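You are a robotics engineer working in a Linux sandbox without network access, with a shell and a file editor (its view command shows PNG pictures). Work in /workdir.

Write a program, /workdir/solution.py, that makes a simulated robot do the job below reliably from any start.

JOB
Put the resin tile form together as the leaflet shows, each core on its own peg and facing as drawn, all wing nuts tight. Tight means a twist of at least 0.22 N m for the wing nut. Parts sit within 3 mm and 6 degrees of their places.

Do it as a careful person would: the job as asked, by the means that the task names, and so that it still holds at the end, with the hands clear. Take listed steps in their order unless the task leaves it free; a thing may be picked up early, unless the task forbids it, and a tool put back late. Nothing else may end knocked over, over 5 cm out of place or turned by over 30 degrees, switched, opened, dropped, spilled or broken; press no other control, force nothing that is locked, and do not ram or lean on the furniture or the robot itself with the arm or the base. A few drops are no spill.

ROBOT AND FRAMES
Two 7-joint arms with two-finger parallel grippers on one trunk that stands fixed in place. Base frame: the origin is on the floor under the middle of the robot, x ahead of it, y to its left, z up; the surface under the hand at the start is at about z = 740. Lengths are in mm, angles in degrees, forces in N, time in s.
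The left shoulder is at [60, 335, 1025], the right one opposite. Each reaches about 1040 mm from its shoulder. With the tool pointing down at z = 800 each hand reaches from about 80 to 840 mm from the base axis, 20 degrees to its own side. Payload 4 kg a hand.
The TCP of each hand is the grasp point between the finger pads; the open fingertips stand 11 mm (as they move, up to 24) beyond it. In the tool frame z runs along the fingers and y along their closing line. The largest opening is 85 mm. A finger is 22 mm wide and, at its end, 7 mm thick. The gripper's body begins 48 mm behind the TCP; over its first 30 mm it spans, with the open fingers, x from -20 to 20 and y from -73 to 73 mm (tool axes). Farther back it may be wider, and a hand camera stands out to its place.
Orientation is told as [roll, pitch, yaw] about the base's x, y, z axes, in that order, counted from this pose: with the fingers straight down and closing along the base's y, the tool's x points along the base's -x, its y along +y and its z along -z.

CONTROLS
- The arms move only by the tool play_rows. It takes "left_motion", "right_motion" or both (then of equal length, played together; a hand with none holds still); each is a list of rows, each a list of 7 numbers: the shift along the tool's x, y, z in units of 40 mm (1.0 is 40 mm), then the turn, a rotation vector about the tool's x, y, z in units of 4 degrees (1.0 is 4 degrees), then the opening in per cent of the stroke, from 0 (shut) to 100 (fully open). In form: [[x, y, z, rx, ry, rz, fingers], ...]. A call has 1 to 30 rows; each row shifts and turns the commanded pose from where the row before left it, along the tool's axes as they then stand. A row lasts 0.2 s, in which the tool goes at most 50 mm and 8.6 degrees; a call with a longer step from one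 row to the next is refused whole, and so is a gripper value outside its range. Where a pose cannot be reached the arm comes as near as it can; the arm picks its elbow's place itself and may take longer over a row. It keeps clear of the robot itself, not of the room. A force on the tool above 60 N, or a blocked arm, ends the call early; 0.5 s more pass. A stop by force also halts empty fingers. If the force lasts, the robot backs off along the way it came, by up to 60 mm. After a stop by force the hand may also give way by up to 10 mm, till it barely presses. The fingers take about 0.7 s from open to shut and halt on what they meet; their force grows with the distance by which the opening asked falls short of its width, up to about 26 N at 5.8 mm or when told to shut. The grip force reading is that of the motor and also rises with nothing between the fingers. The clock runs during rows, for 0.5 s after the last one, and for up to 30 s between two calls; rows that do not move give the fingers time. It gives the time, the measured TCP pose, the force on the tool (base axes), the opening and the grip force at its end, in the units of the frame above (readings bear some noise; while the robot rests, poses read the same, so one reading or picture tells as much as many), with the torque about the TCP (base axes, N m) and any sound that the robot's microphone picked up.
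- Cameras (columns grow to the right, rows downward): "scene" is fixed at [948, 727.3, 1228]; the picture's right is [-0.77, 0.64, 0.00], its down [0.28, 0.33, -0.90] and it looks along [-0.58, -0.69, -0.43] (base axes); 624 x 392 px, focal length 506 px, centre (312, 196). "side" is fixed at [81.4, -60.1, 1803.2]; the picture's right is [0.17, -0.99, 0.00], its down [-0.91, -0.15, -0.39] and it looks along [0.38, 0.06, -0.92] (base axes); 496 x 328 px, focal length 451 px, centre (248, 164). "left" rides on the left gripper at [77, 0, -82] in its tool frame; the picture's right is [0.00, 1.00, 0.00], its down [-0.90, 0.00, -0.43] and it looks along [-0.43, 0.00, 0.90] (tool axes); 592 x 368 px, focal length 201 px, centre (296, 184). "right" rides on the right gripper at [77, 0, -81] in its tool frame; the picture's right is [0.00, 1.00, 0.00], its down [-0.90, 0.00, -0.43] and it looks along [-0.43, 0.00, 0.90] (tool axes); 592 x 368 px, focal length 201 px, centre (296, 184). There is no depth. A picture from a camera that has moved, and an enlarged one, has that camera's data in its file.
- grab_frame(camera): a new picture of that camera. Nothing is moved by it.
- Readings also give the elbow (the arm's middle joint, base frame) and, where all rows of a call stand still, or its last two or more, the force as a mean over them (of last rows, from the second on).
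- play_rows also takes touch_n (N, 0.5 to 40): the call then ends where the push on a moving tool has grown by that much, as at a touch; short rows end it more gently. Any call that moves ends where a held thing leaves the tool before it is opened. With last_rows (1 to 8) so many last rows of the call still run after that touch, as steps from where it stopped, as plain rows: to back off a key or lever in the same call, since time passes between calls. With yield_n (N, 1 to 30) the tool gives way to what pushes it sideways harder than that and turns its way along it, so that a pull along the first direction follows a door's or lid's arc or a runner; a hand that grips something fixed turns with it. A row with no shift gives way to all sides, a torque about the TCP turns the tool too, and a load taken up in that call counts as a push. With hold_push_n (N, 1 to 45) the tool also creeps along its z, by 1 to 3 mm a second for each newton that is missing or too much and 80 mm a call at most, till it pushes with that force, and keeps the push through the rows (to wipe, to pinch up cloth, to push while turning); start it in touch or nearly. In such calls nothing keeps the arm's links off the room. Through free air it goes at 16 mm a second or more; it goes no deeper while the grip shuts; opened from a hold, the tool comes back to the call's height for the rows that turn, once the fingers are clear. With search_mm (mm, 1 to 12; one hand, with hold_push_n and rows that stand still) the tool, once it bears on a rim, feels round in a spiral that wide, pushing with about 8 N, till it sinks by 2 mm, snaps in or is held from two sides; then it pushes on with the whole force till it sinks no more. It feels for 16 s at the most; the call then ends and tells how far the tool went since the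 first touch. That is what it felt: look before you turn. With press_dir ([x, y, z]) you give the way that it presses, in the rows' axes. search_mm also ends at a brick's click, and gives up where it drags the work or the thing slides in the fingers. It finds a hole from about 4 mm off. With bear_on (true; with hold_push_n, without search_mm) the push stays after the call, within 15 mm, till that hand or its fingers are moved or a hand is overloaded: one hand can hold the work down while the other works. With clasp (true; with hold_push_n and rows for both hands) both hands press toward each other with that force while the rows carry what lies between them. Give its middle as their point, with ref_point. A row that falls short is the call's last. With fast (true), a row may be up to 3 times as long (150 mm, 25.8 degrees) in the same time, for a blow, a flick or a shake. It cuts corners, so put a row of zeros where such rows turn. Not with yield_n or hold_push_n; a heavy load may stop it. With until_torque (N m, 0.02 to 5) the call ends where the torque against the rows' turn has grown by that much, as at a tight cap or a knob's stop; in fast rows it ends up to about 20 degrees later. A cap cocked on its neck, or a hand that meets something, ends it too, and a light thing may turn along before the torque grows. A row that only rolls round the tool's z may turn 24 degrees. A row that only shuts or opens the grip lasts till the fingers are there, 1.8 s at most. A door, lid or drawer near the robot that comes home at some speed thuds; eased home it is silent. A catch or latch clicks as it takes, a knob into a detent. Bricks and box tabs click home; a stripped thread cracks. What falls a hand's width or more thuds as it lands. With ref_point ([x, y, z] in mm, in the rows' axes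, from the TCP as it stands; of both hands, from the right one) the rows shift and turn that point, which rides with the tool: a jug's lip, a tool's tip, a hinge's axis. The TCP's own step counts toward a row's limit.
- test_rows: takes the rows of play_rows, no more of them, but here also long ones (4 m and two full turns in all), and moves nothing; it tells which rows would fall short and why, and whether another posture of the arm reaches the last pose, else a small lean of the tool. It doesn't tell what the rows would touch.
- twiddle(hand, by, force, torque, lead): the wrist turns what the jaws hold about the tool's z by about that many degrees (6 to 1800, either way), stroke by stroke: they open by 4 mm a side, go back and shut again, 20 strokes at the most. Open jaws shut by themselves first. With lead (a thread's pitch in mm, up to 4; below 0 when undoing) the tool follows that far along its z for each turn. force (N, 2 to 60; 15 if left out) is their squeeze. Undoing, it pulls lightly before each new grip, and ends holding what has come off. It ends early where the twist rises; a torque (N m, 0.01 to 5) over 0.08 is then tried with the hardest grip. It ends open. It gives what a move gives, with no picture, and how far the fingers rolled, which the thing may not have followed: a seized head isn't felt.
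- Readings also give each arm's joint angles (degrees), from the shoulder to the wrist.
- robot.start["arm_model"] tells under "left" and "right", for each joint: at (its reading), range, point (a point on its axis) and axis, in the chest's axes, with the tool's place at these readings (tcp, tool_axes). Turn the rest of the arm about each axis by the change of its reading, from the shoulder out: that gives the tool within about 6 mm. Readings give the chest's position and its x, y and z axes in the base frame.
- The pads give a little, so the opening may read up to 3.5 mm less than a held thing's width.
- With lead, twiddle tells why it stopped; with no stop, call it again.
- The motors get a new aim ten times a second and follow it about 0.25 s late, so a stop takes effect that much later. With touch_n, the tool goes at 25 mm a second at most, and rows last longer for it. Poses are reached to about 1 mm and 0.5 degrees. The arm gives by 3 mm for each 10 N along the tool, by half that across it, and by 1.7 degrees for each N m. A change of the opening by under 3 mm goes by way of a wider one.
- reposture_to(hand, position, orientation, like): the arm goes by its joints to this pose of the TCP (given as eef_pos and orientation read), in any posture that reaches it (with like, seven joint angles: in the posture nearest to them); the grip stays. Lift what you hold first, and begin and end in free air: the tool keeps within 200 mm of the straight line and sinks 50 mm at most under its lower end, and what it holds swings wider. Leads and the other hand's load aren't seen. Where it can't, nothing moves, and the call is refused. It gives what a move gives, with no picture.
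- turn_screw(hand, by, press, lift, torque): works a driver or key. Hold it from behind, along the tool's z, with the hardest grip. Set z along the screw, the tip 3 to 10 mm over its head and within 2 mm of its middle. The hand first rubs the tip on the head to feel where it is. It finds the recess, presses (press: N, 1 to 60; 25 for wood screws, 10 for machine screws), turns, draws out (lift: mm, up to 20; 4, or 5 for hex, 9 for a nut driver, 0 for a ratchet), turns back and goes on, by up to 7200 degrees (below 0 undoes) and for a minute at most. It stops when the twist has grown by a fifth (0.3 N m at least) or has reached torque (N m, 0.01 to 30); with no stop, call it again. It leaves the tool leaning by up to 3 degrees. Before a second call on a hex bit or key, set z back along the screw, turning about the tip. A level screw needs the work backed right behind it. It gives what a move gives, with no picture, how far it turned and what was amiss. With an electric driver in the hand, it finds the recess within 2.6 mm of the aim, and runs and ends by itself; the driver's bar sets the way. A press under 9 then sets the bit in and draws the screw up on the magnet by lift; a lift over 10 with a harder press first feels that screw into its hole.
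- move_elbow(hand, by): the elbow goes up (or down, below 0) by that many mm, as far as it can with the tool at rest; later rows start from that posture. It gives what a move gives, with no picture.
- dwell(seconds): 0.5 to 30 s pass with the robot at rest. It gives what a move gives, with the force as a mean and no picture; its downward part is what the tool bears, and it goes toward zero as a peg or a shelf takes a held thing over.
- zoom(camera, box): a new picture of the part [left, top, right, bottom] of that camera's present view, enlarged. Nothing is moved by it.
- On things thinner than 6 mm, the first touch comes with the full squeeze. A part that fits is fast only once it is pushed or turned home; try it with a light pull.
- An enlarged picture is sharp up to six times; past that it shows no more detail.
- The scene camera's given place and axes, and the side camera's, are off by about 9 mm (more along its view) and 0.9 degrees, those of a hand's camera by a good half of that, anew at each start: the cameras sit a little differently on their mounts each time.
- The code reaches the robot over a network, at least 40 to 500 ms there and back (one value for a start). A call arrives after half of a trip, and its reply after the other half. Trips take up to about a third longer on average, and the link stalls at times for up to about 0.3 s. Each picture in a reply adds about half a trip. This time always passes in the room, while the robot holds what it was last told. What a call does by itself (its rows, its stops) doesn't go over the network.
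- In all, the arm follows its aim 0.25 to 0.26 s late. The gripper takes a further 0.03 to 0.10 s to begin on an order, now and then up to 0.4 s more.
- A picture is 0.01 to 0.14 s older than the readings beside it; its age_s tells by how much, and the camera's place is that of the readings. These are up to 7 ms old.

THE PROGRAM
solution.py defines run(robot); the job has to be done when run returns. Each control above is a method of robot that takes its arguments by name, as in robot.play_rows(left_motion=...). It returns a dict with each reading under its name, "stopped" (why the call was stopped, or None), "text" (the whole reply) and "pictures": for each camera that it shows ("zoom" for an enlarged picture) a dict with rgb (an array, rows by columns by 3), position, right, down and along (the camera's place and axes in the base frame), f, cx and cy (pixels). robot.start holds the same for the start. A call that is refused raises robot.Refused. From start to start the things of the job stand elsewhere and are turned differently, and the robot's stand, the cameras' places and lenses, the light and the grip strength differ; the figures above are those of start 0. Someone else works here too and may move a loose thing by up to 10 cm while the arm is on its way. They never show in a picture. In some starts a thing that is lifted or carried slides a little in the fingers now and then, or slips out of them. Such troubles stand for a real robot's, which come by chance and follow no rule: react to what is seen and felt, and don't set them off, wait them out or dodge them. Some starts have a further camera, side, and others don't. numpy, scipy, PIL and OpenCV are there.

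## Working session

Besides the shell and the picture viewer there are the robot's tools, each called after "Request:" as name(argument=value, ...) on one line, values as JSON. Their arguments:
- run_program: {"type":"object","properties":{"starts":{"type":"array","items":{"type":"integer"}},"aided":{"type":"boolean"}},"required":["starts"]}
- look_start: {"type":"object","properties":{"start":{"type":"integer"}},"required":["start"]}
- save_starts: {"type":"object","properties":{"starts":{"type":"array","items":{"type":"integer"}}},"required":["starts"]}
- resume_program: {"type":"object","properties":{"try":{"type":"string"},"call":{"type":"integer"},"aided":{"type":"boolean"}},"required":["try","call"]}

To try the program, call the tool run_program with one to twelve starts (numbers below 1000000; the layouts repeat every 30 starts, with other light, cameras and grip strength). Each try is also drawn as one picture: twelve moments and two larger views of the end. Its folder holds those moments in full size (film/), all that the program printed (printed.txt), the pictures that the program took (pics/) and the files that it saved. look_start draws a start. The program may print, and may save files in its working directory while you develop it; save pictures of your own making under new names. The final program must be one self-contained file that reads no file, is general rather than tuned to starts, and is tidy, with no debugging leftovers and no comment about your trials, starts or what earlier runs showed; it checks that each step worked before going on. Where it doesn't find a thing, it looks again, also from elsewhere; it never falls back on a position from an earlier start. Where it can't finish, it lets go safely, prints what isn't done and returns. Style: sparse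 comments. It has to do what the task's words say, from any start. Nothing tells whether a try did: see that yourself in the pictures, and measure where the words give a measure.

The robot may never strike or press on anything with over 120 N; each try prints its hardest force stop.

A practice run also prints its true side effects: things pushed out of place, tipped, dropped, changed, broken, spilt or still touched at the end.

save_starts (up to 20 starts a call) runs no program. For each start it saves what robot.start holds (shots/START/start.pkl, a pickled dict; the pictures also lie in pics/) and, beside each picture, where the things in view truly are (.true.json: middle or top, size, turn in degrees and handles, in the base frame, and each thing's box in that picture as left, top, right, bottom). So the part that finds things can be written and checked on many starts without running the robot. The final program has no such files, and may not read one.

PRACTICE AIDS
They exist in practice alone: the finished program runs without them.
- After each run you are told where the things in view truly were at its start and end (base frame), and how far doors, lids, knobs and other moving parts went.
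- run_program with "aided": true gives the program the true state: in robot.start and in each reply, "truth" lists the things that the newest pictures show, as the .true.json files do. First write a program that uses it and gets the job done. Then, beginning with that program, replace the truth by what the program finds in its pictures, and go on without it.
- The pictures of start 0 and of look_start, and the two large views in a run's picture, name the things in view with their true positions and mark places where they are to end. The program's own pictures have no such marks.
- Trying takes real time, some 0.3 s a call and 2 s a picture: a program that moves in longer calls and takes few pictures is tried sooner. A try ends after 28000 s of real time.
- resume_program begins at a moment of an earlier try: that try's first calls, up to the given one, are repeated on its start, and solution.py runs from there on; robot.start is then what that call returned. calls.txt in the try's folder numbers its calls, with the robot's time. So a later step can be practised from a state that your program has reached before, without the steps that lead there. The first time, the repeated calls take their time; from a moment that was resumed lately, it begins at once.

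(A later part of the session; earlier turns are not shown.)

```bash
cd /workdir; cat src/g_hands.py; cat src/z_debug.py
```

```text
# ---------------------------------------------------------------- handling

STANDOFF = 40


class Handler(Bench):
    """Takes things up and puts them down."""

    def __init__(self, robot):
        super().__init__(robot)
        self.shunned, self.doubted = [], False

    def planner(self, thing):
        return Planner(thing, self.others(thing), self.board.T, self.arms, self.shunned)

    def opening(self, thing, tool, width):
        """The widest useful opening for which there is room."""
        obstacles = Obstacles.of(self.others(thing))
        gap = next((gap for gap in (8, 5) if obstacles.gripper_clearance(tool[None], width, gap)[0] > 2), GAP)
        return min(width + 2 * gap, 85)

    def pick(self, thing, plan):
        arm, shape, others = plan.arm, thing.shape, self.others(thing)
        tool = thing.T @ plan.grasp @ plan.slant
        arm.opening = self.opening(thing, tool, plan.width)
        self.shunned.append(tool)
        self.travel(arm, tool @ pose(-STANDOFF * Z))
        views = arm.pictures(shape, thing.T, 10)
        T = fit(shape, thing.T, thing.views + views, others, (1,), FLAT).T
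        score, thing.views = rate(shape, T[None], in_sight(shape, T, views, others), 0.7)[0][0], []
        log('last look', score, apart(T, thing.T), truth(Thing(shape, T)), pic=(views, [Thing(shape, T)], others))  #dbg
        self.doubted = score < 0.3 and not self.doubted
        if self.doubted:
            self.shunned.pop()
            raise Trouble('it seems to have been moved')
        if score >= 0.3:
            thing.T = T
        self.take_hold(arm, thing, plan)
        self.shunned.pop()
        self.lift(arm, 15)

    def lift(self, arm, height):
        if not arm.lift(height):
            self.release(arm)
            raise Trouble('it is stuck')

    def take_hold(self, arm, thing, plan):
        tool, opening = thing.T @ plan.grasp @ plan.slant, arm.opening
        growth = fingertip(plan.width) - fingertip(opening)
        skimming = thing.toppled and arm.lowest(tool @ pose(growth * Z)) - thing.corners[:, 2].min() < 1.5
        near = [*range(20, 6, -4), 6, 4.5, 3, 1.5, 0, *(np.arange(-1, -5.5 - growth, -1) if skimming else [0])]
        if arm.feel(tool, -tool[:3, 2], range(STANDOFF - 3, 21, -3), near, 4):
            log('touched at', skimming, P(inverse(tool) @ arm.tool), F(arm))  #dbg
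            if (inverse(tool) @ arm.tool)[2, 3] < -5:
                arm.withdraw(STANDOFF)
                raise Trouble('the fingers met something')
            arm.withdraw(growth + 0.7)
        arm.grip(0)
        miss = inverse(tool) @ arm.tool
        log('gripped', arm.width, plan.width, P(miss), F(arm))  #dbg
        if not plan.width - 4.5 < arm.width < plan.width + 2:
            arm.grip(opening)
            arm.withdraw(STANDOFF)
            raise Trouble('the fingers did not close on it')
        arm.held, arm.span = thing, plan.width
        arm.grasp = plan.grasp @ pose(miss[:3, 3] * [1, 0, 1], turn(turn_vector(miss[:3, :3]) * Y))

    def check_grasp(self, arm):
        """Measures how the thing lies between the fingers, where it may have slid or turned."""
        shape = arm.held.shape
        if arm.width < arm.span / 3:
            raise Trouble('the fingers are empty')
        views = arm.pictures(shape, arm.load, 10)
        tool = views[0].tool
        T, axes = tool @ inverse(arm.grasp), np.kron(np.eye(2), tool[:3, :3])
        firm, free = (axes @ np.diag([k, 3, k, 30, k, 30]) @ axes.T for k in (3, 0.01))
        found = fit(shape, T, views, (), (0.8,), firm)
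        slides = np.array(list(itertools.product(range(-9, 10, 3), [0], range(-3, 13, 3), range(-8, 9))))
        pads = tool @ pose((fingertip(arm.span) - 6) * Z)
        slides = pose(slides[:, :3], turn(slides[:, 3:] * Y * min(200 / shape.radius, 6)))
        poses, sights = pads @ slides @ inverse(pads) @ T, [(view, shape.sketch) for view in views]
        poses = align(poses[np.argsort(-rate(shape, poses, sights, 1.5)[0])[:60]], sights, (2, 1.5, 1, 1, 0.7), free)
        slid = [fit(shape, start, views, (), (1,), free)
                for start in [T, *distinct(shape, poses, rate(shape, poses, sights, 0.7)[0], 4, 1.5)]]
        held = found  #dbg
        found = max([found] + [one for one in slid if one.score > 0.35 and one.evidence > found.evidence],
                    key=lambda one: one.score - 0.07 * (one is not found) - apart(one.T, T)[1] / 100)
        best = max(slid, key=lambda one: one.evidence)  #dbg
        log('in hand', arm.width, held.score, D(tool, T, held.T), '| slid', best.score, D(tool, T, best.T), truth(Thing(shape, T), tool), '' if found is held else 'TAKEN' + D(tool, T, found.T), pic=(views, [found, best]))  #dbg
        if found.score > 0.25:
            arm.grasp = inverse(found.T) @ tool
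        arm.held.T = arm.load

    def bring(self, arm, targets):
        """Carries the held thing to above the best target; returns the plan for it, as the thing then lies in the hand."""
        planner = self.planner(arm.held)
        plan = planner.onward(arm, targets(planner))
        if plan.arm:
            self.travel(arm, self.raised(arm, plan.target @ arm.grasp))
        self.check_grasp(arm)
        return planner.onward(arm, targets(planner))

    def lower(self, arm, target, entry, force, beyond):
        """Lowers the held thing, slowly where it may touch; returns by how much it stopped short."""
        tool = target @ arm.grasp
        self.travel(arm, shifted(tool, (entry + 20) * Z))
        slow = np.arange(entry + 4, max(entry - 4, 3), -1.2)
        near = [*slow, *np.arange(entry - 4, 3, -4), *np.arange(3, -beyond - 0.1, -1), -beyond]
        touched = arm.feel(tool, Z, entry + np.array([17, 14, 11, 8, 6, 5]), near, force)
        log('lowered', touched, 'at', P(inverse(target) @ arm.load), F(arm))  #dbg
        return arm.load[2, 3] - target[2, 3]

    def release(self, arm):
        thing, arm.held = arm.held, None
        thing.T, thing.handled = arm.load, True
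        arm.grip(self.opening(thing, arm.tool, max(arm.span, arm.width)))
        arm.withdraw(STANDOFF)

    def put_down(self, arm):
        thing = arm.held
        thing.moves += 1
        plan = self.bring(arm, Planner.rest_targets)
        if not plan.arm:
            plan = self.bring(arm, lambda planner: planner.rest_targets(False))
        if not plan.arm:
            raise Trouble('there is no place to put it down')
        log('put down', P(inverse(self.board.T) @ plan.target), P(plan.target @ arm.grasp), plan.cost)  #dbg
        self.lower(arm, plan.target, 8, 3, 1)
        self.release(arm)
        thing.T = self.fallen(thing)

    def let_go(self, arm):
        """Sets a held thing down on whatever is below it."""
        if arm.held:
            arm.go(shifted(arm.aim, (self.board.centre[2] + TABLE - arm.lowest(arm.aim)) * Z), step=4, touch_n=3)
            self.release(arm)

    def fallen(self, thing):
        """Where a thing that was let go probably lies."""
        T = nearest_rest(thing.shape, thing.T)[0]
        return shifted(T, (self.board.centre[2] + MAT - apply(T, thing.shape.corners)[:, 2].min()) * Z)

    def hand_over(self, giver):
        """Passes the held thing to the other hand, which takes it so that it can hold it upright."""
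        thing, taker = giver.held, next(arm for arm in self.arms if arm is not giver)
        self.travel(giver, self.raised(giver, giver.aim))
        self.check_grasp(giver)
        for tool, plan in self.planner(thing).meetings(giver, taker):
            if self.try_travel(giver, tool):
                break
        else:
            return giver
        self.check_grasp(giver)
        taker.opening = min(plan.width + 16, 85)
        standoff = thing.T @ plan.grasp @ pose(-STANDOFF * Z)
        way = [standoff @ pose(-90 * Z), standoff]
        log('meeting', P(thing.T), P(tool), P(standoff), plan.cost, P(plan.grasp))  #dbg
        if not taker.can_follow(taker.route([*way, thing.T @ plan.grasp], 50, 14)):
            log('cannot meet', taker.last)  #dbg
            self.shunned.append(tool)
            return giver
        taker.go(*way)
        views = giver.pictures(thing.shape, thing.T, 10) + taker.pictures(thing.shape, thing.T, 10)
        seen = fit(thing.shape, thing.T, views, [view.fingers for view in views], stiffness=10 * LOOSE)
        log('meeting seen', seen.score, apart(seen.T, thing.T), pic=(views, [seen]))  #dbg
        thing.T = seen.T
        try:
            self.take_hold(taker, thing, plan)
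        except Trouble:
            taker.go(way[0], taker.home)
            raise
        giver.held = None
        giver.grip(min(giver.span + 24, 85))
        giver.go(giver.aim @ pose(-130 * Z), giver.home)
        return taker

    def drag(self, thing):
        """Slides a thing that cannot be gripped where it lies into the open, with the fingertips pressed on it."""
        plan, shift = self.planner(thing).slide()
        if not plan.arm:
            raise Trouble('it can be neither gripped nor slid')
        arm, tool = plan.arm, thing.T @ plan.grasp
        log('drag', P(tool), shift, plan.cost)  #dbg
        arm.opening = 0
        self.travel(arm, shifted(tool, 25 * Z))
        if arm.feel(tool, Z, [22, 18, 14], range(12, -9, -2), 3):
            rows = arm.rows(arm.route([shifted(arm.aim, shift)], 3, 8))
            arm.play(rows, hold_push_n=6, press_dir=[float(v) for v in -tool[2, :3]])
            log('dragged', P(arm.tool), F(arm))  #dbg
            thing.T = shifted(thing.T, shift)
        arm.go(shifted(arm.aim, STANDOFF * Z))

    def recover(self):
        """After trouble: puts down what a hand still holds, and notes where anything else may have fallen."""
        for arm in self.arms:
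            if arm.held:
                arm.grip(0)
                if arm.width < arm.span / 3:
                    arm.held.T = arm.load
                    arm.held.T, arm.held = self.fallen(arm.held), None
                else:
                    self.put_down(arm)

# ---- debug
import os, pickle, time, sys
LEVEL_V = 2
CLOCK = {'t': 0.0, 'n': 0, 'truth': [], 'pics': 0, 't0': time.time(), 'calls': 0}
np.set_printoptions(precision=2, suppress=True, linewidth=250)
LOGF = open('log.txt', 'w')
NAMES = {'floor liner': LINER, 'grooved wall': WALL, 'clamp bar': BAR, 'divider': DIVIDER, 'wing nut': NUT, 'red triangle core': TRIANGLE, 'green round core': ROUND, 'yellow diamond core': DIAMOND, 'blue cross core': CROSS}
def fmt(a):
    if isinstance(a, (float, np.floating)): return f'{a:.2f}'
    if isinstance(a, (tuple, list)): return '(' + ' '.join(fmt(x) for x in a) + ')'
    if isinstance(a, np.ndarray): return '[' + ' '.join(fmt(x) for x in a) + ']' if a.ndim else fmt(float(a))
    return str(a)
def V3(v, d=1): return '[' + ' '.join(f'{x:.{d}f}' for x in v) + ']'
def P(T):
    R = T[:3, :3]
    if R[2, 2] < -0.3:
        lean, yaw = lean_and_yaw(R); return f'{V3(T[:3, 3])}v{V3(lean[:2], 0)}{yaw:.0f}'
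    lean = swing(Z, R[:, 2]); L = turn(-lean) @ R
    return f'{V3(T[:3, 3])}^{V3(lean[:2])}{np.degrees(np.arctan2(L[1, 0], L[0, 0])):.1f}'
def D(tool, A, B):
    R = tool[:3, :3]; return V3(R.T @ (B[:3, 3] - A[:3, 3])) + V3(R.T @ turn_vector(B[:3, :3] @ A[:3, :3].T))
def F(arm): return 'F' + V3(arm.read('ft_force')) + 'T' + V3(arm.read('wrist_torque'), 2)
def truth(thing, tool=None):
    ts = [t for t in CLOCK['truth'] if NAMES.get(t['name']) is thing.shape]
    if not ts: return ''
    t = min(ts, key=lambda t: np.linalg.norm(t['centre'] - thing.centre)); d = t['centre'] - thing.centre
    return f"true{V3(d if tool is None else tool[:3, :3].T @ d)}y{t['yaw']:.0f}t{t['tilt']}"
def overlay(view, things, others):
    im = view.rgb.copy()
    for k, t in enumerate(things):
        for v, e in in_sight(t.shape, t.T, [view], others):
            m = view.match(e, t.T[None]); uv = view.project(apply(t.T, e[:, 0]))
            for p, w, c in zip(uv, m.weight[0], m.credit(0.5)[0]):
                if w > 0: cv2.circle(im, tuple(int(x) for x in np.rint(p)), 1, ((0, 255, 255) if c > 0.5 else (255, 0, 255)) if k == 0 else (255, 255, 0), -1 if k == 0 else 1)
    return im
def pack(v): return dict(jpg=cv2.imencode('.png', v.rgb)[1], f=v.f, middle=v.middle, tool=v.tool, arm=v.arm.name, mount=v.arm.mount, error=v.arm.mount_error, w=v.fingers.shape.bounds[1, 1])
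def log(*a, v=1, pic=None, **k):
    if v > 5: return
    tag = ''
    if pic and pic[0]:
        CLOCK['n'] += 1; tag = f" #{CLOCK['n']}"
        ims = [overlay(view, pic[1], pic[2] if len(pic) > 2 else ()) for view in pic[0][:4]]
        cv2.imwrite(f"d{CLOCK['n']:03d}.jpg", np.hstack(ims)[..., ::-1], [1, 88])
        if KEEP: pickle.dump(dict(what=a[0], views=[pack(x) for x in pic[0]], things=[(t.shape.name, t.T) for t in pic[1]], others=[(t.shape.name, t.T) for t in (pic[2] if len(pic) > 2 else ())], truth=CLOCK['truth']), open(f"d{CLOCK['n']:03d}.pkl", 'wb'))
    print(f"{CLOCK['t']:.0f} {'  ' * (v - 1)}" + ' '.join(fmt(x) for x in a) + tag, file=LOGF, flush=True)
def keep(name, views, bench):
    CLOCK['n'] += 1
    pickle.dump(dict(views=[pack(x) for x in views], others=[(t.shape.name, t.T) for t in bench.things], truth=CLOCK['start']), open(f"{name}{CLOCK['n']:03d}.pkl", 'wb'))
_print = print
def print(*a, **k):
    if 'file' not in k: log('PRINT', *a)
    if 'file' in k or 'trying again' not in str(a[0]): _print(*a, **k)
class Spy:
    def __init__(s, robot):
        s.r, s.start, s.Refused = robot, robot.start, robot.Refused; CLOCK['start'] = robot.start.get('truth', [])
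    def __getattr__(s, name):
        def call(**k):
            t0 = time.time(); r = getattr(s.r, name)(**k); CLOCK['calls'] += 1; CLOCK[name] = CLOCK.get(name, 0) + time.time() - t0
            if 't' in r: CLOCK['t'] = r['t']
            if CLOCK['t'] > 4300 or time.time() - CLOCK['t0'] > 8000: raise RuntimeError('time cap')
            if r.get('truth'): CLOCK['truth'] = r['truth']
            if r.get('stopped'): log('stop', f"call {CLOCK['calls']}", r['stopped'][:170], v=2)
            for key in r:
                if 'sound' in key or 'heard' in key or 'microphone' in key: log('SOUND', r[key])
            return r
        return call
KEEP = True
_run = run
def run(robot):
    import traceback
    try: MAIN(Spy(robot))
    except Exception:
        log(traceback.format_exc()); _print(traceback.format_exc()[-900:])
    log('END real', time.time() - CLOCK['t0'], 'calls', CLOCK['calls'], 'cpu', time.process_time(), 'rss', __import__('resource').getrusage(0).ru_maxrss // 1024, {k: round(CLOCK.get(k, 0)) for k in ('play_rows', 'test_rows', 'zoom')})
MAIN = _run
```

```bash
cd /workdir; cat src/h_job.py; cat build.py; cat tmp/x_elbow.py; cat tmp/dbg5.py
```

```text
# ---------------------------------------------------------------- the job

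ATTEMPTS, SCANS = 20, 4
NUDGES = 1.2 * np.array([ORIGIN, X, -X, Y, -Y])
HUB, PAST_WINGS = 15, 45
TIGHT = 0.36


class Assembly(Handler):
    def goals(self, thing, place, arm=None):
        """The poses in which the thing may go to its place, and the kind of turn that each is."""
        shape = thing.shape
        if len(thing.tried) >= shape.keys:
            thing.tried.clear()
            thing.misses += 1
        turns = np.array(spins(Z, 12)) if shape is NUT else shape.symmetries
        goals = self.plate.T @ place @ pose(NUDGES[thing.misses % len(NUDGES)] * (shape is WALL), turns)
        kinds = np.arange(len(turns)) % shape.keys
        wanted = ~np.isin(kinds, list(thing.tried))
        if shape is NUT and arm:
            wanted &= np.abs(arm.posture(goals @ arm.grasp)[3] + 70) < 35
        return goals[wanted], kinds[wanted]

    def sits(self, thing, place, tolerance):
        T = inverse(self.plate.T @ place) @ thing.T
        if thing.shape is NUT:
            return np.hypot(*T[:2, 3]) < tolerance and -3 < T[2, 3] < 14 and angle(T[:3, 2], Z) < 12
        distance, turned = thing.offset(self.plate.T @ place)
        return distance < tolerance and turned < min(5, 250 / thing.shape.radius)

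    def choose(self, shape, place):
        """A loose part of this shape; first of all one that is on the plate already."""
        if not self.loose(shape) and self.scans < SCANS:
            self.scans += 1
            self.discover(shape, self.scan(0.25 * (-1) ** self.scans), LIKELY - 0.02 * self.scans)
        if not self.loose(shape):
            raise Trouble('it is nowhere to be seen')

        def rank(thing):
            x, y, z = apply(inverse(self.plate.T), thing.centre)
            return (thing.score < SURE, not (abs(x) < 70 and abs(y) < 150 and z > 0), thing.moves == 0,
                    np.hypot(x - place[0, 3], y - place[1, 3]))
        return min(self.loose(shape), key=rank)

    def insert(self, arm, goal, entry):
        """Returns whether the held thing went all the way down."""
        thing = arm.held
        short = self.lower(arm, goal, entry, 2.5 if thing.shape.radius > 40 else 4, 2.5)
        if thing.shape is NUT:
            return self.start_thread(arm, goal, short)
        may_search = short < entry - 5 or (thing.shape is not WALL and (thing.shape.keys == 1 or thing.misses))
        if short > 1.5 and may_search:
            arm.feel_for_hole()
            short = arm.load[2, 3] - goal[2, 3]
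            log('searched', P(inverse(goal) @ arm.load), F(arm), arm.reading['stopped'])  #dbg
        down = short < min(entry / 4, 5)
        if down and thing.shape is ROUND:
            self.centre_turn(arm, goal)
        return down

    def centre_turn(self, arm, goal):
        """Turns a core that looks the same all round to the middle of the play on its peg."""
        start, ends = arm.tool, []
        for sense in (1, -1):
            arm.spin(goal[:3, 3], 22 * sense, 1.5, until_torque=0.06)
            ends.append(turn_vector(arm.tool[:3, :3] @ start[:3, :3].T)[2])
        log('play', ends)  #dbg
        arm.spin(goal[:3, 3], (ends[0] - ends[1]) / 2, 3)

    def start_thread(self, arm, goal, short):
        """Turns the nut under light pressure till it is down over the stud's tip."""
        for searching in (False, True):
            if searching:
                arm.feel_for_hole()
                log('searched', P(inverse(goal) @ arm.load), F(arm), arm.reading['stopped'])  #dbg
            arm.spin(arm.load[:3, 3], -90, 8, hold_push_n=4, until_torque=0.15)
            log('thread', P(inverse(goal) @ arm.load), F(arm), arm.reading['stopped'])  #dbg
            if arm.load[2, 3] - goal[2, 3] < 10.5:
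                return True
        return False

    def seat(self, arm, place, entry):
        """Brings the held thing to its place; returns whether it was then seen to sit there."""
        thing, shape = arm.held, arm.held.shape
        for _ in range(len(NUDGES) if shape is WALL else shape.keys + 2):
            goals, kinds = self.goals(thing, place, arm)
            plan = self.bring(arm, lambda planner: planner.goal_targets(goals))
            if not plan.arm:
                break
            log('goal', plan.choice, plan.cost, P(plan.target @ arm.grasp))  #dbg
            if self.insert(arm, plan.target, entry):
                self.release(arm)
                views = arm.pictures(shape, thing.T, 8)
                start = thing.T if shape is NUT else pose(self.plate.T[:3] @ place[:, 3], plan.target[:3, :3])
                seen = fit(shape, start, views, self.others(thing), (1.5, 1), FLAT)
                log('confirm', seen.score, P(inverse(plan.target) @ seen.T), truth(seen), pic=(views, [seen], self.others(thing)))  #dbg
                thing.T = seen.T if seen.score > 0.5 else thing.T
                return seen.score > 0.5 and self.sits(thing, place, 1.8)
            thing.tried.add(kinds[plan.choice])
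            self.lift(arm, entry + 10 + plan.target[2, 3] - arm.load[2, 3])
        self.put_down(arm)
        self.measure_form()
        return False

    def attempt(self, thing, place, entry):
        """Brings a thing to its place, or nearer to where that can be done; returns whether it sits."""
        self.inspect(thing)
        if self.sits(thing, place, 2.7):
            return True
        plan = self.planner(thing).plan(self.goals(thing, place)[0])
        if not plan.arm:
            self.drag(thing)
            return False
        log('plan', plan.arm.name, plan.cost, plan.choice, 'grasp', P(plan.grasp), plan.width, 'tool', P(thing.T @ plan.grasp @ plan.slant))  #dbg
        self.pick(thing, plan)
        arm = plan.arm
        if plan.choice is None:
            if nearest_rest(thing.shape, plan.target)[1] > 10 and (thing.shape is WALL or thing.moves > 1):
                arm = self.hand_over(arm)
            self.put_down(arm)
            return False
        return self.seat(arm, place, entry)

    def install(self, shape, place, entry):
        """entry is how far above its place a part first meets its pegs, studs or grooves."""
        self.shunned, self.scans = [], 0
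        for _ in range(ATTEMPTS):
            log('=====', shape.name, place[:3, 3], _)  #dbg
            try:
                self.recover()
                thing = self.choose(shape, place)
                if self.attempt(thing, place, entry) and (shape is not NUT or self.tighten(thing, place)):
                    self.placed.append(thing)
                    thing.views = []
                    return
            except Trouble as trouble:
                print(f'{shape.name}: {trouble}; trying again')
        raise Trouble(f'a {shape.name} could not be put in its place')

    def tighten(self, nut, place):
        """Screws down a nut that is on its stud; returns whether it is down and tight."""
        seat = (self.plate.T @ place)[:3, 3]
        centre = seat + (fingertip(HUB) - 6.5) * Z
        arm = min(self.arms, key=lambda arm: arm.reach(pose(centre, tool_turn(ORIGIN, np.arange(0, 360, 30)))).min()
                  + (apart(arm.aim, arm.home)[0] < 20))
        wings = np.degrees(np.arctan2(nut.T[1, 0], nut.T[0, 0]))
        arm.opening, tight = PAST_WINGS, False
        for stroke in range(30):
            tools = pose(centre, tool_turn(ORIGIN, wings + np.array([0, 180])))
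            tool = tools[np.abs(arm.posture(tools)[3] + 70).argmin()]
            if stroke:
                arm.take_bearings()
                arm.go(tool, spin=23, fast=True)
            else:
                self.travel(arm, shifted(tool, 30 * Z))
                if arm.feel(tool, Z, range(27, 14, -3), range(12, -1, -3), 4):
                    break
            idle = arm.torque
            arm.grip(0)
            if abs(arm.width - HUB) > 4:
                log('hub missed', arm.width)  #dbg
                break
            if arm.screw(180, 15, until_torque=0.14):
                tight = self.torque_up(arm, idle)
            log('stroke', stroke, arm.twist, arm.width, P(inverse(self.plate.T @ place) @ arm.tool), F(arm), arm.read('elbow').round())  #dbg
            wings = lean_and_yaw(arm.tool[:3, :3])[1]
            arm.grip(PAST_WINGS)
            if tight:
                break
        arm.grip(PAST_WINGS)
        arm.withdraw(STANDOFF)
        nut.T = pose(seat, turn(wings * Z))
        self.inspect(nut)
        log('nut', tight, P(inverse(self.plate.T @ place) @ nut.T))  #dbg
        return tight and np.linalg.norm(nut.centre - seat) < 2.8

    def torque_up(self, arm, idle):
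        """Turns on slowly; returns whether the nut then stands still under the full twist."""
        for _ in range(5):
            before, room = arm.tool, 165 - arm.twist
            if room < 8:
                break
            stopped = arm.screw(min(room, 58), 2, until_torque=max(TIGHT + idle - arm.torque, 0.2))
            log(' slow', arm.twist, lean_and_yaw(arm.tool[:3, :3])[1], arm.width, stopped, idle, F(arm))  #dbg
            if stopped and apart(before, arm.tool)[1] < 3:
                return True
        return False

    def steps(self, cores):
        """The leaflet's steps in their order: shape, place and entry height of each part."""
        yield LINER, pose(4 * Z, turn(90 * Z)), 18
        self.measure_form()
        for side in (1, -1):
            yield WALL, pose([36 * side, 0, 17], turn(90 * side * Z)), STUD_TOP
        walls = self.placed[-2:]
        self.measure_form(*walls)
        for groove in GROOVES:
            a, b = (apply(inverse(self.plate.T) @ wall.T, [[groove, 0, 0], [-groove, 0, 0]]) for wall in walls)
            a, b = (ends[np.abs(ends[:, 1] - groove).argmin()] for ends in (a, b))
            yield DIVIDER, pose((a + b) / 2 * [1, 1, 0] + 21 * Z, turn(swing(X, (a - b) * [1, 1, 0]))), 26
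        self.measure_form()
        for core, place in cores.items():
            yield core, place, 10
        self.measure_form()
        for side in (1, -1):
            yield BAR, pose([0, 117 * side, 39]), 23
        self.measure_form()
        for x, y in STUDS:
            yield NUT, pose([x, y, NUT_SEAT]), 13

    def clear(self):
        """Lets go of everything and takes the hands away."""
        steps = [functools.partial(step, arm) for step in (self.let_go, self.park) for arm in self.arms]
        for step in (self.recover, self.recover, *steps):
            try:
                step()
            except Trouble as trouble:
                print(f'While clearing the hands: {trouble}')

    def report(self):
        missing = collections.Counter(PARTS) - collections.Counter(thing.shape for thing in self.placed)
        parts = ', '.join(f'{count} x {shape.name}' for shape, count in missing.items())
        print(f'Not done: {parts}.' if missing else 'The form is put together and the wing nuts are tight.')


def run(robot):
    assembly = Assembly(robot)
    try:
        for step in assembly.steps(assembly.set_up()):
            assembly.install(*step)
    except (Trouble, robot.Refused) as trouble:
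        print(f'Stopped: {trouble}')
    assembly.clear()
    assembly.report()
"""build.py final | debug [extra.py]"""
import sys, re, glob
src = ''.join(open(f).read().rstrip('\n') + '\n\n' for f in sorted(glob.glob('/workdir/src/[a-h]_*.py'))).rstrip('\n') + '\n'
if sys.argv[1] == 'final':
    src = ''.join(l for l in src.splitlines(True) if not l.rstrip().endswith('#dbg'))
else:
    src += open('/workdir/src/z_debug.py').read() + ''.join(open(f).read() for f in sys.argv[2:])
compile(src, 'solution.py', 'exec')
open('/workdir/solution.py', 'w').write(src)
print(len(src.splitlines()), 'lines')

def MAIN(robot):
    b = Assembly(robot); b.safe_height = 860
    rng = np.random.default_rng(1)
    for a in b.arms:
        for k in range(9):
            while True:
                g = pose([rng.uniform(350, 720), a.side * rng.uniform(-150, 480), rng.uniform(930, 980)], tool_turn(np.append(rng.normal(size=2) * 20, 0), rng.uniform(0, 360)))
                if a.strain(g) < 2 and g[0, 3] < 720: break
            b.try_travel(a, g)
            log('swivel', a.swivel(a.read('joint angles')), apart(a.tool, g), a.read('elbow').round())
            if k % 3 == 2:
                t = CLOCK['t']; a.raise_elbow(0); log('took', CLOCK['t'] - t, a.read('elbow').round(), a.reading['text'][:300].replace('\n', ' '))
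exec(open('/workdir/tmp/vh.py').read())
b=bench(dict(others=pickle.load(open('/workdir/tmp/b5.pkl','rb'))))
robot=types.SimpleNamespace(start=pickle.load(open('/workdir/shots/5/start.pkl','rb')))
b.arms=[Arm(robot,'left'),Arm(robot,'right')]; b.shunned=[]
for a in b.arms: a.limit=a.side*b.board.centre[1]+650
d=pickle.load(open('/workdir/runs/018_start5/d025.pkl','rb'))
t=b.loose(LINER)[0]; a=b.arms[1]; a.held=t; a.span=54; a.grasp=inverse(d['things'][0][1])@d['views'][0]['tool']
_print(P(a.grasp)); pl=b.planner(t); s,c=pl.spots
_print(np.round(c,1)); _print([P(inverse(b.board.T)@x) for x,k in zip(s,c) if np.isfinite(k)])
p=pl.onward(a,pl.rest_targets()); _print(p.cost)
places,extra=pl.rest_targets()(a.grasp[None]); m=np.isfinite(extra[0]); tools=places[0][m]@a.grasp
_print(m.sum(),np.isfinite(a.reach(tools)).sum(),np.isfinite(pl.snugness(tools,54)).sum())
```

```bash
cd /workdir; cat src/d_vision.py; cat tmp/vh.py; cat tmp/lg.sh
```

```text
# ---------------------------------------------------------------- seeing

BINS = 12
COLOURS = {'red': (3, 14, 0.3, 1), 'green': (120, 22, 0.33, 1), 'yellow': (48, 15, 0.4, 1),
           'blue': (217, 25, 0.25, 1), 'pink': (335, 35, 0.03, 0.6), 'grey': (0, 180, 0, 0.27)}
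LOOSE = np.diag([0.05, 0.05, 0.05, 0.005, 0.005, 0.005])
LEVEL = np.diag([0.05, 0.05, 20, 200, 200, 0.005])
FLAT = np.diag([0.05, 0.05, 1e5, 1e6, 1e6, 0.005])
random = np.random.default_rng(0)


class View:
    def __init__(self, picture, arm):
        self.rgb, self.f, self.arm = picture['rgb'], float(picture['f']), arm
        self.middle = np.array([picture['cx'], picture['cy']]) - 0.5
        self.size = np.array(self.rgb.shape[1::-1])
        self.tool = camera_pose(picture) @ inverse(arm.mount)
        self.fingers = Thing(fingers(round(arm.width)), self.tool)
        self.known = np.zeros(len(self.edges[0]), np.float32)

    @property
    def camera(self):
        return self.tool @ self.arm.mount @ self.arm.mount_error

    def project(self, points):
        q = apply(inverse(self.camera), points)
        return q[..., :2] / np.maximum(q[..., 2:], 1) * self.f + self.middle

    def rays(self, uv):
        uv = (np.asarray(uv, float) - self.middle) / self.f
        return np.concatenate([uv, np.ones_like(uv[..., :1])], -1) @ self.camera[:3, :3].T

    def on_level(self, uv, z):
        rays, eye = self.rays(uv), self.camera[:3, 3]
        return eye + rays * ((z - eye[2]) / np.minimum(rays[..., 2], -1e-3))[..., None]

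    def shows(self, uv):
        u, v = uv[..., 0], uv[..., 1]
        return (u > 1) & (v > 1) & (u < self.size[0] - 2) & (v < self.size[1] - 2)

    def covers(self, poses, edges):
        """Which of the poses may bring some of the edges into the picture."""
        q = apply(inverse(self.camera), poses[:, :3, 3])
        margin = self.f * np.linalg.norm(edges[:, 0], axis=1).max() / np.maximum(q[:, 2:], 1)
        return np.flatnonzero((np.abs(self.project(poses[:, :3, 3]) - self.size / 2) < self.size / 2 + margin).all(1))

    def pixel(self, uv):
        return tuple(np.clip(uv[..., k] + 0.5, 0, int(self.size[k]) - 1).astype(int) for k in (1, 0))

    def edges(self):
        """Edge points: places, directions, strengths, and for each pixel and direction the nearest one."""
        lab = cv2.cvtColor(self.rgb.astype(np.float32) / 255, cv2.COLOR_RGB2Lab)
        lab = cv2.GaussianBlur(lab, (0, 0), 0.9 + self.f / 2500)
        gx, gy = (cv2.Scharr(lab, cv2.CV_32F, *order) / 32 for order in ((1, 0), (0, 1)))
        xx, yy, xy = ((a * b).sum(2) for a, b in ((gx, gx), (gy, gy), (gx, gy)))
        slope = np.sqrt((xx + yy + np.hypot(xx - yy, 2 * xy)) / 2)
        across = np.arctan2(2 * xy, xx - yy) / 2
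        floor = max(2.5 * np.median(slope), 0.7)
        v, u = np.nonzero(slope > floor)
        normal = np.array([np.sin(across[v, u]), np.cos(across[v, u])])
        here = slope[v, u]
        back, on, *aside = (ndimage.map_coordinates(slope, [v, u] + k * normal, order=1, mode='nearest')
                            for k in (-1, 1, -4, 4, -6, 6))
        crest = (here > back) & (here >= on) & (np.minimum(*aside[:2]) < 0.6 * here) & (np.max(aside, 0) < 4 * here)
        offset = (back - on) / np.minimum(back + on - 2 * here, -1e-6) / 2
        places = ([v, u] + offset * normal)[::-1].T[crest]
        v, u = v[crest], u[crest]
        directions = across[v, u] + np.pi / 2
        nearest = np.zeros((BINS, *slope.shape), np.uint16)
        for k in range(BINS):
            chosen = np.flatnonzero(np.abs(np.cos(directions - k * np.pi / BINS)) > np.cos(1.1 * np.pi / BINS))
            if len(chosen):
                blank = np.ones(slope.shape, np.uint8)
                blank[v[chosen], u[chosen]] = 0
                labels = cv2.distanceTransformWithLabels(blank, cv2.DIST_L2, 5, labelType=cv2.DIST_LABEL_PIXEL)[1]
                nearest[k] = 1 + chosen[labels - 1]
        strengths = np.minimum(here[crest] / (3 * floor), 1)
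        return (np.vstack([[-1e4, -1e4], places]).astype(np.float32), np.append(0, directions),
                np.append(0, strengths).astype(np.float32), nearest)

    def hsv(self):
        return cv2.cvtColor(cv2.GaussianBlur(self.rgb.astype(np.float32) / 255, (0, 0), 1), cv2.COLOR_RGB2HSV)

    def coloured(self, colour, uv):
        hue, saturation, value = np.moveaxis(self.hsv[self.pixel(uv)], -1, 0)
        middle, spread, least, most = COLOURS[colour]
        return (np.abs(wrap(hue - middle)) <= spread) & (saturation >= least) & (saturation <= most)

    def discount(self, things):
        """Marks the edge points that known things account for."""
        masks = np.zeros((BINS, *self.rgb.shape[:2]), np.uint8)
        for thing in (self.fingers, *things):
            shape = thing.shape
            if thing is self.fingers or shape is LEAFLET:
                for solid, mask in itertools.product(shape.solids, masks):
                    cv2.fillConvexPoly(mask, cv2.convexHull(self.project(apply(thing.T, solid.corners)).astype(np.int32)), 1)
            elif len(self.covers(thing.T[None], shape.edges)):
                match = self.match(shape.edges, thing.T[None])
                point, tangent = shape.edges[match.weight[0] > 0, :2].transpose(1, 0, 2)
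                ends = self.project(apply(thing.T, point[:, None] + tangent[:, None] * [[-0.5], [0.5]] * shape.spacing))
                bins = np.arctan2(*(ends[:, 1] - ends[:, 0]).T[::-1]) * BINS / np.pi
                width = 2 + int(2.5 * self.f / max(np.median(match.place[2]), 100))
                for k, mask in enumerate(masks):
                    cv2.polylines(mask, ends[np.abs((bins - k + BINS / 2) % BINS - BINS / 2) < 1.2].astype(np.int32), False, 1, width)
        places, directions = self.edges[:2]
        self.known = masks[(np.rint(directions * BINS / np.pi).astype(int) % BINS, *self.pixel(places))].astype(np.float32)

    def match(self, edges, poses):
        """For each pose and edge sample: place and image normal (camera axes), miss, weight, strength."""
        local = inverse(self.camera) @ poses
        R, p = local[:, :3, :3].astype(np.float32), local[:, :3, 3:].astype(np.float32)
        point, tangent, first, second, worth = edges.astype(np.float32).transpose(1, 2, 0)
        q, t = (R @ point + p).transpose(1, 0, 2), (R @ tangent).transpose(1, 0, 2)
        eye = -(p.transpose(0, 2, 1) @ R)[:, 0]
        a, b = (eye @ n > (n * point).sum(0) for n in (first, second))
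        depth = np.maximum(q[2], 1)
        x, y = q[0] / depth, q[1] / depth
        dx, dy = t[0] - x * t[2], t[1] - y * t[2]
        length = np.hypot(dx, dy) + 1e-6
        uv = np.stack([x, y], -1) * self.f + self.middle.astype(np.float32)
        weight = np.where(a, np.where(b, worth[0], worth[1]), b * worth[2]) * length
        places, _, strengths, nearest = self.edges
        k = nearest[(np.rint(np.arctan2(dy, dx) * BINS / np.pi).astype(int) % BINS, *self.pixel(uv))]
        gap = places[k] - uv
        nx, ny = -dy / length, dx / length
        across = gap[..., 0] * nx + gap[..., 1] * ny
        miss = np.hypot(across, np.maximum(np.abs(gap[..., 0] * ny - gap[..., 1] * nx) - 1, 0))
        scale = depth / self.f
        return Match(q, np.stack([nx, ny, -nx * x - ny * y]), across * scale, miss * scale, scale,
                     weight * self.shows(uv), weight, strengths[k], self.known[k])


class Match(collections.namedtuple('Match', 'place normal across miss scale weight whole strength known')):
    def credit(self, slack):
        return self.strength * np.exp(-0.5 * self.miss ** 2 / (float(slack) ** 2 + (0.7 * self.scale) ** 2))

    def equations(self, slack, camera, pivots):
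        """Least-squares terms for a shift and a turn about the pivots, in base axes."""
        normal = np.moveaxis(self.normal, 0, -1) @ camera[:3, :3].T
        lever = apply(camera, np.moveaxis(self.place, 0, -1)) - pivots[:, None]
        rows = np.concatenate([normal, np.radians(np.cross(lever, normal))], -1)
        weighted = (rows * (self.weight * self.credit(slack) * (1 - 0.75 * self.known))[..., None]).transpose(0, 2, 1)
        return weighted @ rows, (weighted @ self.across[..., None])[..., 0]


def hidden(points, eye, things):
    covered = np.zeros(len(points), bool)
    for thing in things:
        local = inverse(thing.T)
        start, end = apply(local, points), apply(local, eye)
        for solid in thing.shape.solids:
            depth = start @ solid.planes[:, :3].T + solid.planes[:, 3] + 0.4
            rate = (end - start) @ solid.planes[:, :3].T + 1e-9
            enter = np.where(rate < 0, -depth / rate, 0).max(1, initial=0)
            covered |= enter < np.where(rate > 0, -depth / rate, 1).min(1, initial=1)
    return covered


def moved(poses, steps):
    result = poses.copy()
    result[:, :3, :3] = turn(steps[:, 3:]) @ poses[:, :3, :3]
    result[:, :3, 3] += steps[:, :3]
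    return result


def align(poses, sights, slacks, stiffness):
    """Pulls poses onto the edges in the views. sights pairs each view with the model edges to use."""
    total = np.zeros((len(poses), 6))
    for slack in slacks:
        A, b = np.tile(stiffness, (len(poses), 1, 1)), -total @ stiffness
        for view, edges in sights:
            k = view.covers(poses, edges)
            terms = view.match(edges, poses[k]).equations(slack, view.camera, poses[k, :3, 3])
            A[k] += terms[0]
            b[k] += terms[1]
        step = np.linalg.solve(A, b[..., None])[..., 0]
        poses, total = moved(poses, step), total + step
    return poses


def rate(shape, poses, sights, slack):
    """For each pose: the share of its edges and colour that the views bear out, and the sum of the evidence.

    Edges that known things account for tell nothing, and lengthwise edges alone are not enough.
    """
    (found, expected, whole), (tinted, seen) = np.zeros((3, len(poses), 2)), np.zeros((2, len(poses)))
    inside = (poses[:, :3, :3] @ shape.inside.T + poses[:, :3, 3:]).transpose(0, 2, 1)
    for view, edges in sights:
        k = view.covers(poses, edges)
        if not len(k):
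            continue
        match, groups = view.match(edges, poses[k]), (np.abs(edges[:, 1, :1]) < [2, 0.95]).astype(np.float32)
        credit = match.weight * match.credit(slack)
        found[k] += credit * (1 - match.known) @ groups
        expected[k] += (match.weight - credit * match.known) @ groups
        whole[k] = np.maximum(whole[k], match.whole @ groups)
        if shape.colour:
            uv = view.project(inside[k])
            tinted[k] += (view.coloured(shape.colour, uv) & view.shows(uv)).sum(1)
            seen[k] += view.shows(uv).sum(1)
    expected = np.maximum(expected, 0.6 * whole + 0.1)
    score = (found / expected + [0, 0.15]).min(1)
    score *= np.minimum(0.3 + tinted / np.maximum(seen, 1), 1) if shape.colour else 1
    return score, (score - 0.3) * expected[:, 0]


def in_sight(shape, T, views, others=()):
    points, sights = apply(T, shape.edges[:, 0]), []
    for view in views:
        framed = np.flatnonzero(view.shows(view.project(points)))
        if len(framed):
            edges = shape.edges.copy()
            blockers = [Thing(shape, T), view.fingers, *others]
            edges[framed[hidden(points[framed], view.camera[:3, 3], blockers)], 4] = 0
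            sights.append((view, edges))
    return sights


def fit(shape, T, views, others=(), slacks=(2, 1), stiffness=LOOSE):
    """Refines a pose that is roughly right."""
    for stage in (np.repeat(slacks, 3), (0.6, 0.5, 0.4, 0.3, 0.3, 0.3)):
        sights = in_sight(shape, T, views, others)
        if not sights:
            return Thing(shape, T)
        T = align(T[None], sights, stage, stiffness)[0]
    score, evidence = rate(shape, T[None], sights, 0.5)
    return Thing(shape, T, score[0], evidence[0])


def guesses(shape, view, allowed, count, floors):
    """Poses that lay a random edge of the shape onto a random edge point of the view."""
    places, directions, strengths, _ = view.edges
    along = np.column_stack([np.cos(directions), np.sin(directions)])
    spots = view.on_level(places, np.mean(floors))
    chance = strengths * (1 - 0.95 * view.known) * allowed(spots, shape.radius + 10).astype(float)
    if not chance.any():
        return []
    if shape.colour:
        aside = 3 * along[:, ::-1] * [1, -1]
        chance *= 0.05 + (view.coloured(shape.colour, places + aside) | view.coloured(shape.colour, places - aside))
    k = random.choice(len(places), count, p=chance / chance.sum())
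    R = np.array(shape.rests)[random.integers(len(shape.rests), size=count)]
    tilt = random.normal(size=(count, 3)) * [1, min(1, 15 / shape.radius), 0]
    R = turn(tilt * random.choice([0, 0, 15, 40], (count, 1))) @ R
    sample = shape.sketch[random.integers(len(shape.sketch), size=(count, 4))]
    ahead = np.abs(np.einsum('hj,hkj->hk', R[:, 2], sample[:, :, 1])) - 0.3 * np.einsum('hj,hkj->hk', R[:, 2], sample[:, :, 2])
    point, tangent = np.einsum('hij,hkj->khi', R, sample[np.arange(count), ahead.argmin(1), :2])
    height = random.choice(floors, count) - (R[:, 2] @ shape.corners.T).min(1) + point[:, 2]
    spot = view.on_level(places[k], height)
    way = view.on_level(places[k] + along[k], height) - spot
    yaw = np.degrees(np.arctan2(way[:, 1], way[:, 0]) - np.arctan2(tangent[:, 1], tangent[:, 0]))
    spin = turn(np.outer(yaw + random.choice([0, 180], count), Z))
    poses = np.tile(np.eye(4), (count, 1, 1))
    poses[:, :3, :3], poses[:, :3, 3] = spin @ R, spot - np.einsum('hij,hj->hi', spin, point)
    return poses[allowed(poses[:, :3, 3])]


def distinct(shape, poses, scores, count, spacing):
    """The best poses that differ from each other."""
    marks = np.vstack([0.6 * np.diag(shape.bounds[1]), np.ones(3)])
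    twins = pose(R=shape.symmetries) @ marks
    corners, scores, chosen = poses @ marks, scores.copy(), []
    while len(chosen) < count and scores.max() > 0:
        chosen.append(scores.argmax())
        near = np.flatnonzero(np.linalg.norm(poses[:, :3, 3] - poses[chosen[-1], :3, 3], axis=1) < spacing)
        gaps = np.linalg.norm(corners[near, None] - poses[chosen[-1]] @ twins, axis=2).max(2).min(1)
        scores[near[gaps < spacing]] = 0
    return poses[chosen]


def likeliest(shape, poses, sights, slack, count):
    scores = [rate(shape, poses[first:first + 400], sights, slack)[0] for first in range(0, len(poses), 400)]
    return poses[np.argsort(-np.concatenate(scores))[:count]]


def supported(shape, poses, others):
    """Whether both halves of the shape lie on something."""
    if not others:
        return np.ones(len(poses), bool)
    (low, high), obstacles = shape.bounds, Obstacles.of(others)
    halves = np.array([[(low, high * [0, 1, 1])], [(low * [0, 1, 1], high)]])
    return np.maximum(*(obstacles.clearance(poses, half, 9) for half in halves)) < 7


def search(shape, views, allowed, floors, others=(), count=6, effort=1.0, spacing=3):
    """Likely poses of a shape, the best first. allowed tells which centres may be."""
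    sights, seeds, found = [(view, shape.sketch) for view in views], [], []
    coarse = 1.5 + shape.radius / 50
    for view in views:
        view.discount(others)
    for sight in sights:
        poses = guesses(shape, sight[0], allowed, int(8000 * effort), floors)
        if len(poses):
            poses = likeliest(shape, poses, [(sight[0], shape.sketch[::4])], coarse, len(poses) // 8 + 100)
            poses = likeliest(shape, poses, [sight], coarse, 200)
            seeds.append(distinct(shape, poses, rate(shape, poses, sights, coarse)[0], 20 + 40 // len(views), 3))
    if seeds:
        poses = align(np.concatenate(seeds), sights, coarse * np.array([2, 2, 1.5, 1]), 4 * LOOSE)
        scores = rate(shape, poses, sights, coarse / 2)[0] * supported(shape, poses, others)
        poses = align(poses[np.argsort(-scores)[:150]], sights, coarse * np.array([1, 0.7, 0.5, 0.4]), 4 * LOOSE)
        scores = rate(shape, poses, sights, 0.8)[0] * allowed(poses[:, :3, 3]) * supported(shape, poses, others)
        found = [fit(shape, T, views, others, (1,)) for T in distinct(shape, poses, scores, count, spacing)]
    return sorted(found, key=lambda thing: -thing.evidence)


def calibrate(sightings, arms):
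    """Finds the plate's pose and how the cameras sit on the hands from several views of the plate."""
    local, weights = [], []
    for view, T in sightings:
        match = view.match(in_sight(PLATE, T, [view])[0][1], T[None])
        weights.append(np.linalg.cholesky(match.equations(0.5, view.camera, T[None, :3, 3])[0][0] + LOOSE).T)
        local.append(inverse(view.camera) @ T)
    first = sightings[0][1]
    start = np.append(first[:3, 3], np.degrees(np.arctan2(first[1, 0], first[0, 0])))

    def misfit(values):
        plate, errors = pose(values[:3], turn(values[3] * Z)), values[4:].reshape(-1, 6)
        for arm, error in zip(arms, errors):
            arm.mount_error = pose(error[:3], turn(error[3:]))
        terms = [(errors / [6, 6, 6, 0.6, 0.6, 0.6]).ravel()]
        for (view, _), seen, weight in zip(sightings, local, weights):
            T = view.camera @ seen
            terms.append(weight @ np.append(T[:3, 3] - plate[:3, 3], turn_vector(T[:3, :3] @ plate[:3, :3].T)))
        return np.concatenate(terms)

    values = least_squares(misfit, np.append(start, np.zeros(6 * len(arms))), loss='soft_l1', f_scale=3).x
    misfit(values)
    return pose(values[:3], turn(values[3] * Z))


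def fit_leaflet(view, plate):
    """The leaflet leans on its stand somewhere behind the plate and faces it."""
    grid = np.array(list(itertools.product(range(200, 400, 8), range(-160, 161, 8), range(-120, -59, 3))))
    poses = plate @ pose(grid * [1, 1, 0] + 105 * Z, turn(grid[:, 2:] * Z) @ LEAFLET.rests[0])
    sights = [(view, LEAFLET.sketch)]
    poses = align(likeliest(LEAFLET, poses, sights, 3, 200), sights, (3, 2.5, 2, 2, 1.5, 1, 1, 1), LEVEL)
    return fit(LEAFLET, poses[rate(LEAFLET, poses, sights, 0.8)[1].argmax()], [view], (), (1,), LEVEL)


def read_plan(view, leaflet):
    """Where the leaflet's plan puts each core and how it is turned, in the form's frame."""
    cell = np.array(list(itertools.product(np.arange(-19, 19.1, 0.5), np.arange(-19, 19.1, 0.5), [0])))
    radius, goals = np.linalg.norm(cell, axis=1), {}
    lab = cv2.cvtColor(view.rgb.astype(np.float32) / 255, cv2.COLOR_RGB2Lab)
    for peg in PEGS:
        uv = view.project(apply(leaflet, PLAN + PLAN_SCALE * (cell + peg * Y) @ turn(90 * Z).T))
        colours = lab[view.pixel(uv)]
        inner, outer = (np.linalg.norm(colours - np.median(colours[ring], 0), axis=1) for ring in (radius < 5, radius > 18))
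        drawn = (inner < outer) & (radius < 18)
        core = max(CORES, key=lambda core: view.coloured(core.colour, uv[radius < 5]).sum())
        if not view.shows(uv).all() or not 0.15 < drawn.mean() < 0.6:
            continue

        def likeness(yaw):
            points = (cell - cell[drawn].mean(0)) @ turn(yaw * Z)
            return (drawn == np.any([solid.depth(points) < 0 for solid in core.solids], 0)).mean()
        yaw = max(range(0, 360, 90 if core.keys > 1 else 45), key=likeness)
        log(core.name, yaw, np.array([likeness(a) for a in range(0, 360, 90 if core.keys > 1 else 45)][:4]), v=2)  #dbg
        if likeness(yaw) > 0.9:
            goals[core] = pose([0, peg, 28], turn(yaw * Z))
    return goals
"""offline vision harness on saved debug pickles"""
import sys,os,pickle,types,time,glob
os.chdir('/tmp')
src=''.join(open(f).read() for f in sorted(glob.glob('/workdir/src/[a-z]_*.py')))
open('/workdir/tmp/_all3.py','w').write(src)
exec(compile(src,'/workdir/tmp/_all3.py','exec'))
ALLS={s.name:s for s in [*PARTS,PLATE,BOARD,LEAFLET,TABLETOP]}
def unpack(d):
    out=[]
    for v in d['views']:
        arm=types.SimpleNamespace(mount=v['mount'],mount_error=v['error'],width=2*(v['w']-14.3),name=v['arm'])
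        C=v['tool']@v['mount']
        out.append(View(dict(rgb=cv2.imdecode(v['jpg'],1),f=v['f'],cx=v['middle'][0]+.5,cy=v['middle'][1]+.5,position=C[:3,3],right=C[:3,0],down=C[:3,1],along=C[:3,2]),arm))
    return out
def bench(d,cls=None):
    b=(cls or Assembly).__new__(cls or Assembly); b.things=[Thing(ALLS[n],T) for n,T in d['others']]; b.placed=[]; b.ghosts=[]
    g=lambda s:next(t for t in b.things if t.shape is s)
    b.plate,b.board,b.table=g(PLATE),g(BOARD),g(TABLETOP); return b
def off(t,truth):
    ts=[x for x in truth if NAMES.get(x['name']) is t.shape]
    return min([np.linalg.norm(x['centre']-t.centre) for x in ts],default=999)
def show(views,things,others=(),out='/workdir/tmp/v.jpg',sc=.7,cols=2):
    ims=[cv2.resize(overlay(v,things,others),None,fx=sc,fy=sc) for v in views]
    while len(ims)%cols: ims.append(ims[0]*0)
    cv2.imwrite(out,np.vstack([np.hstack(ims[i:i+cols]) for i in range(0,len(ims),cols)])[...,::-1])
#!/bin/bash
# usage: lg.sh run_dir from to [width] [maxlines]
awk -v a=$2 -v b=$3 '$1>=a && $1<=b' runs/$1/log.txt | grep -vE "elbow|resync| travel|candidate|settle|  unreach| slow |stroke [0-9]|force on the tool changed|torque grew|bearings|  locate " | cut -c1-${4:-170} | head -${5:-70}
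```

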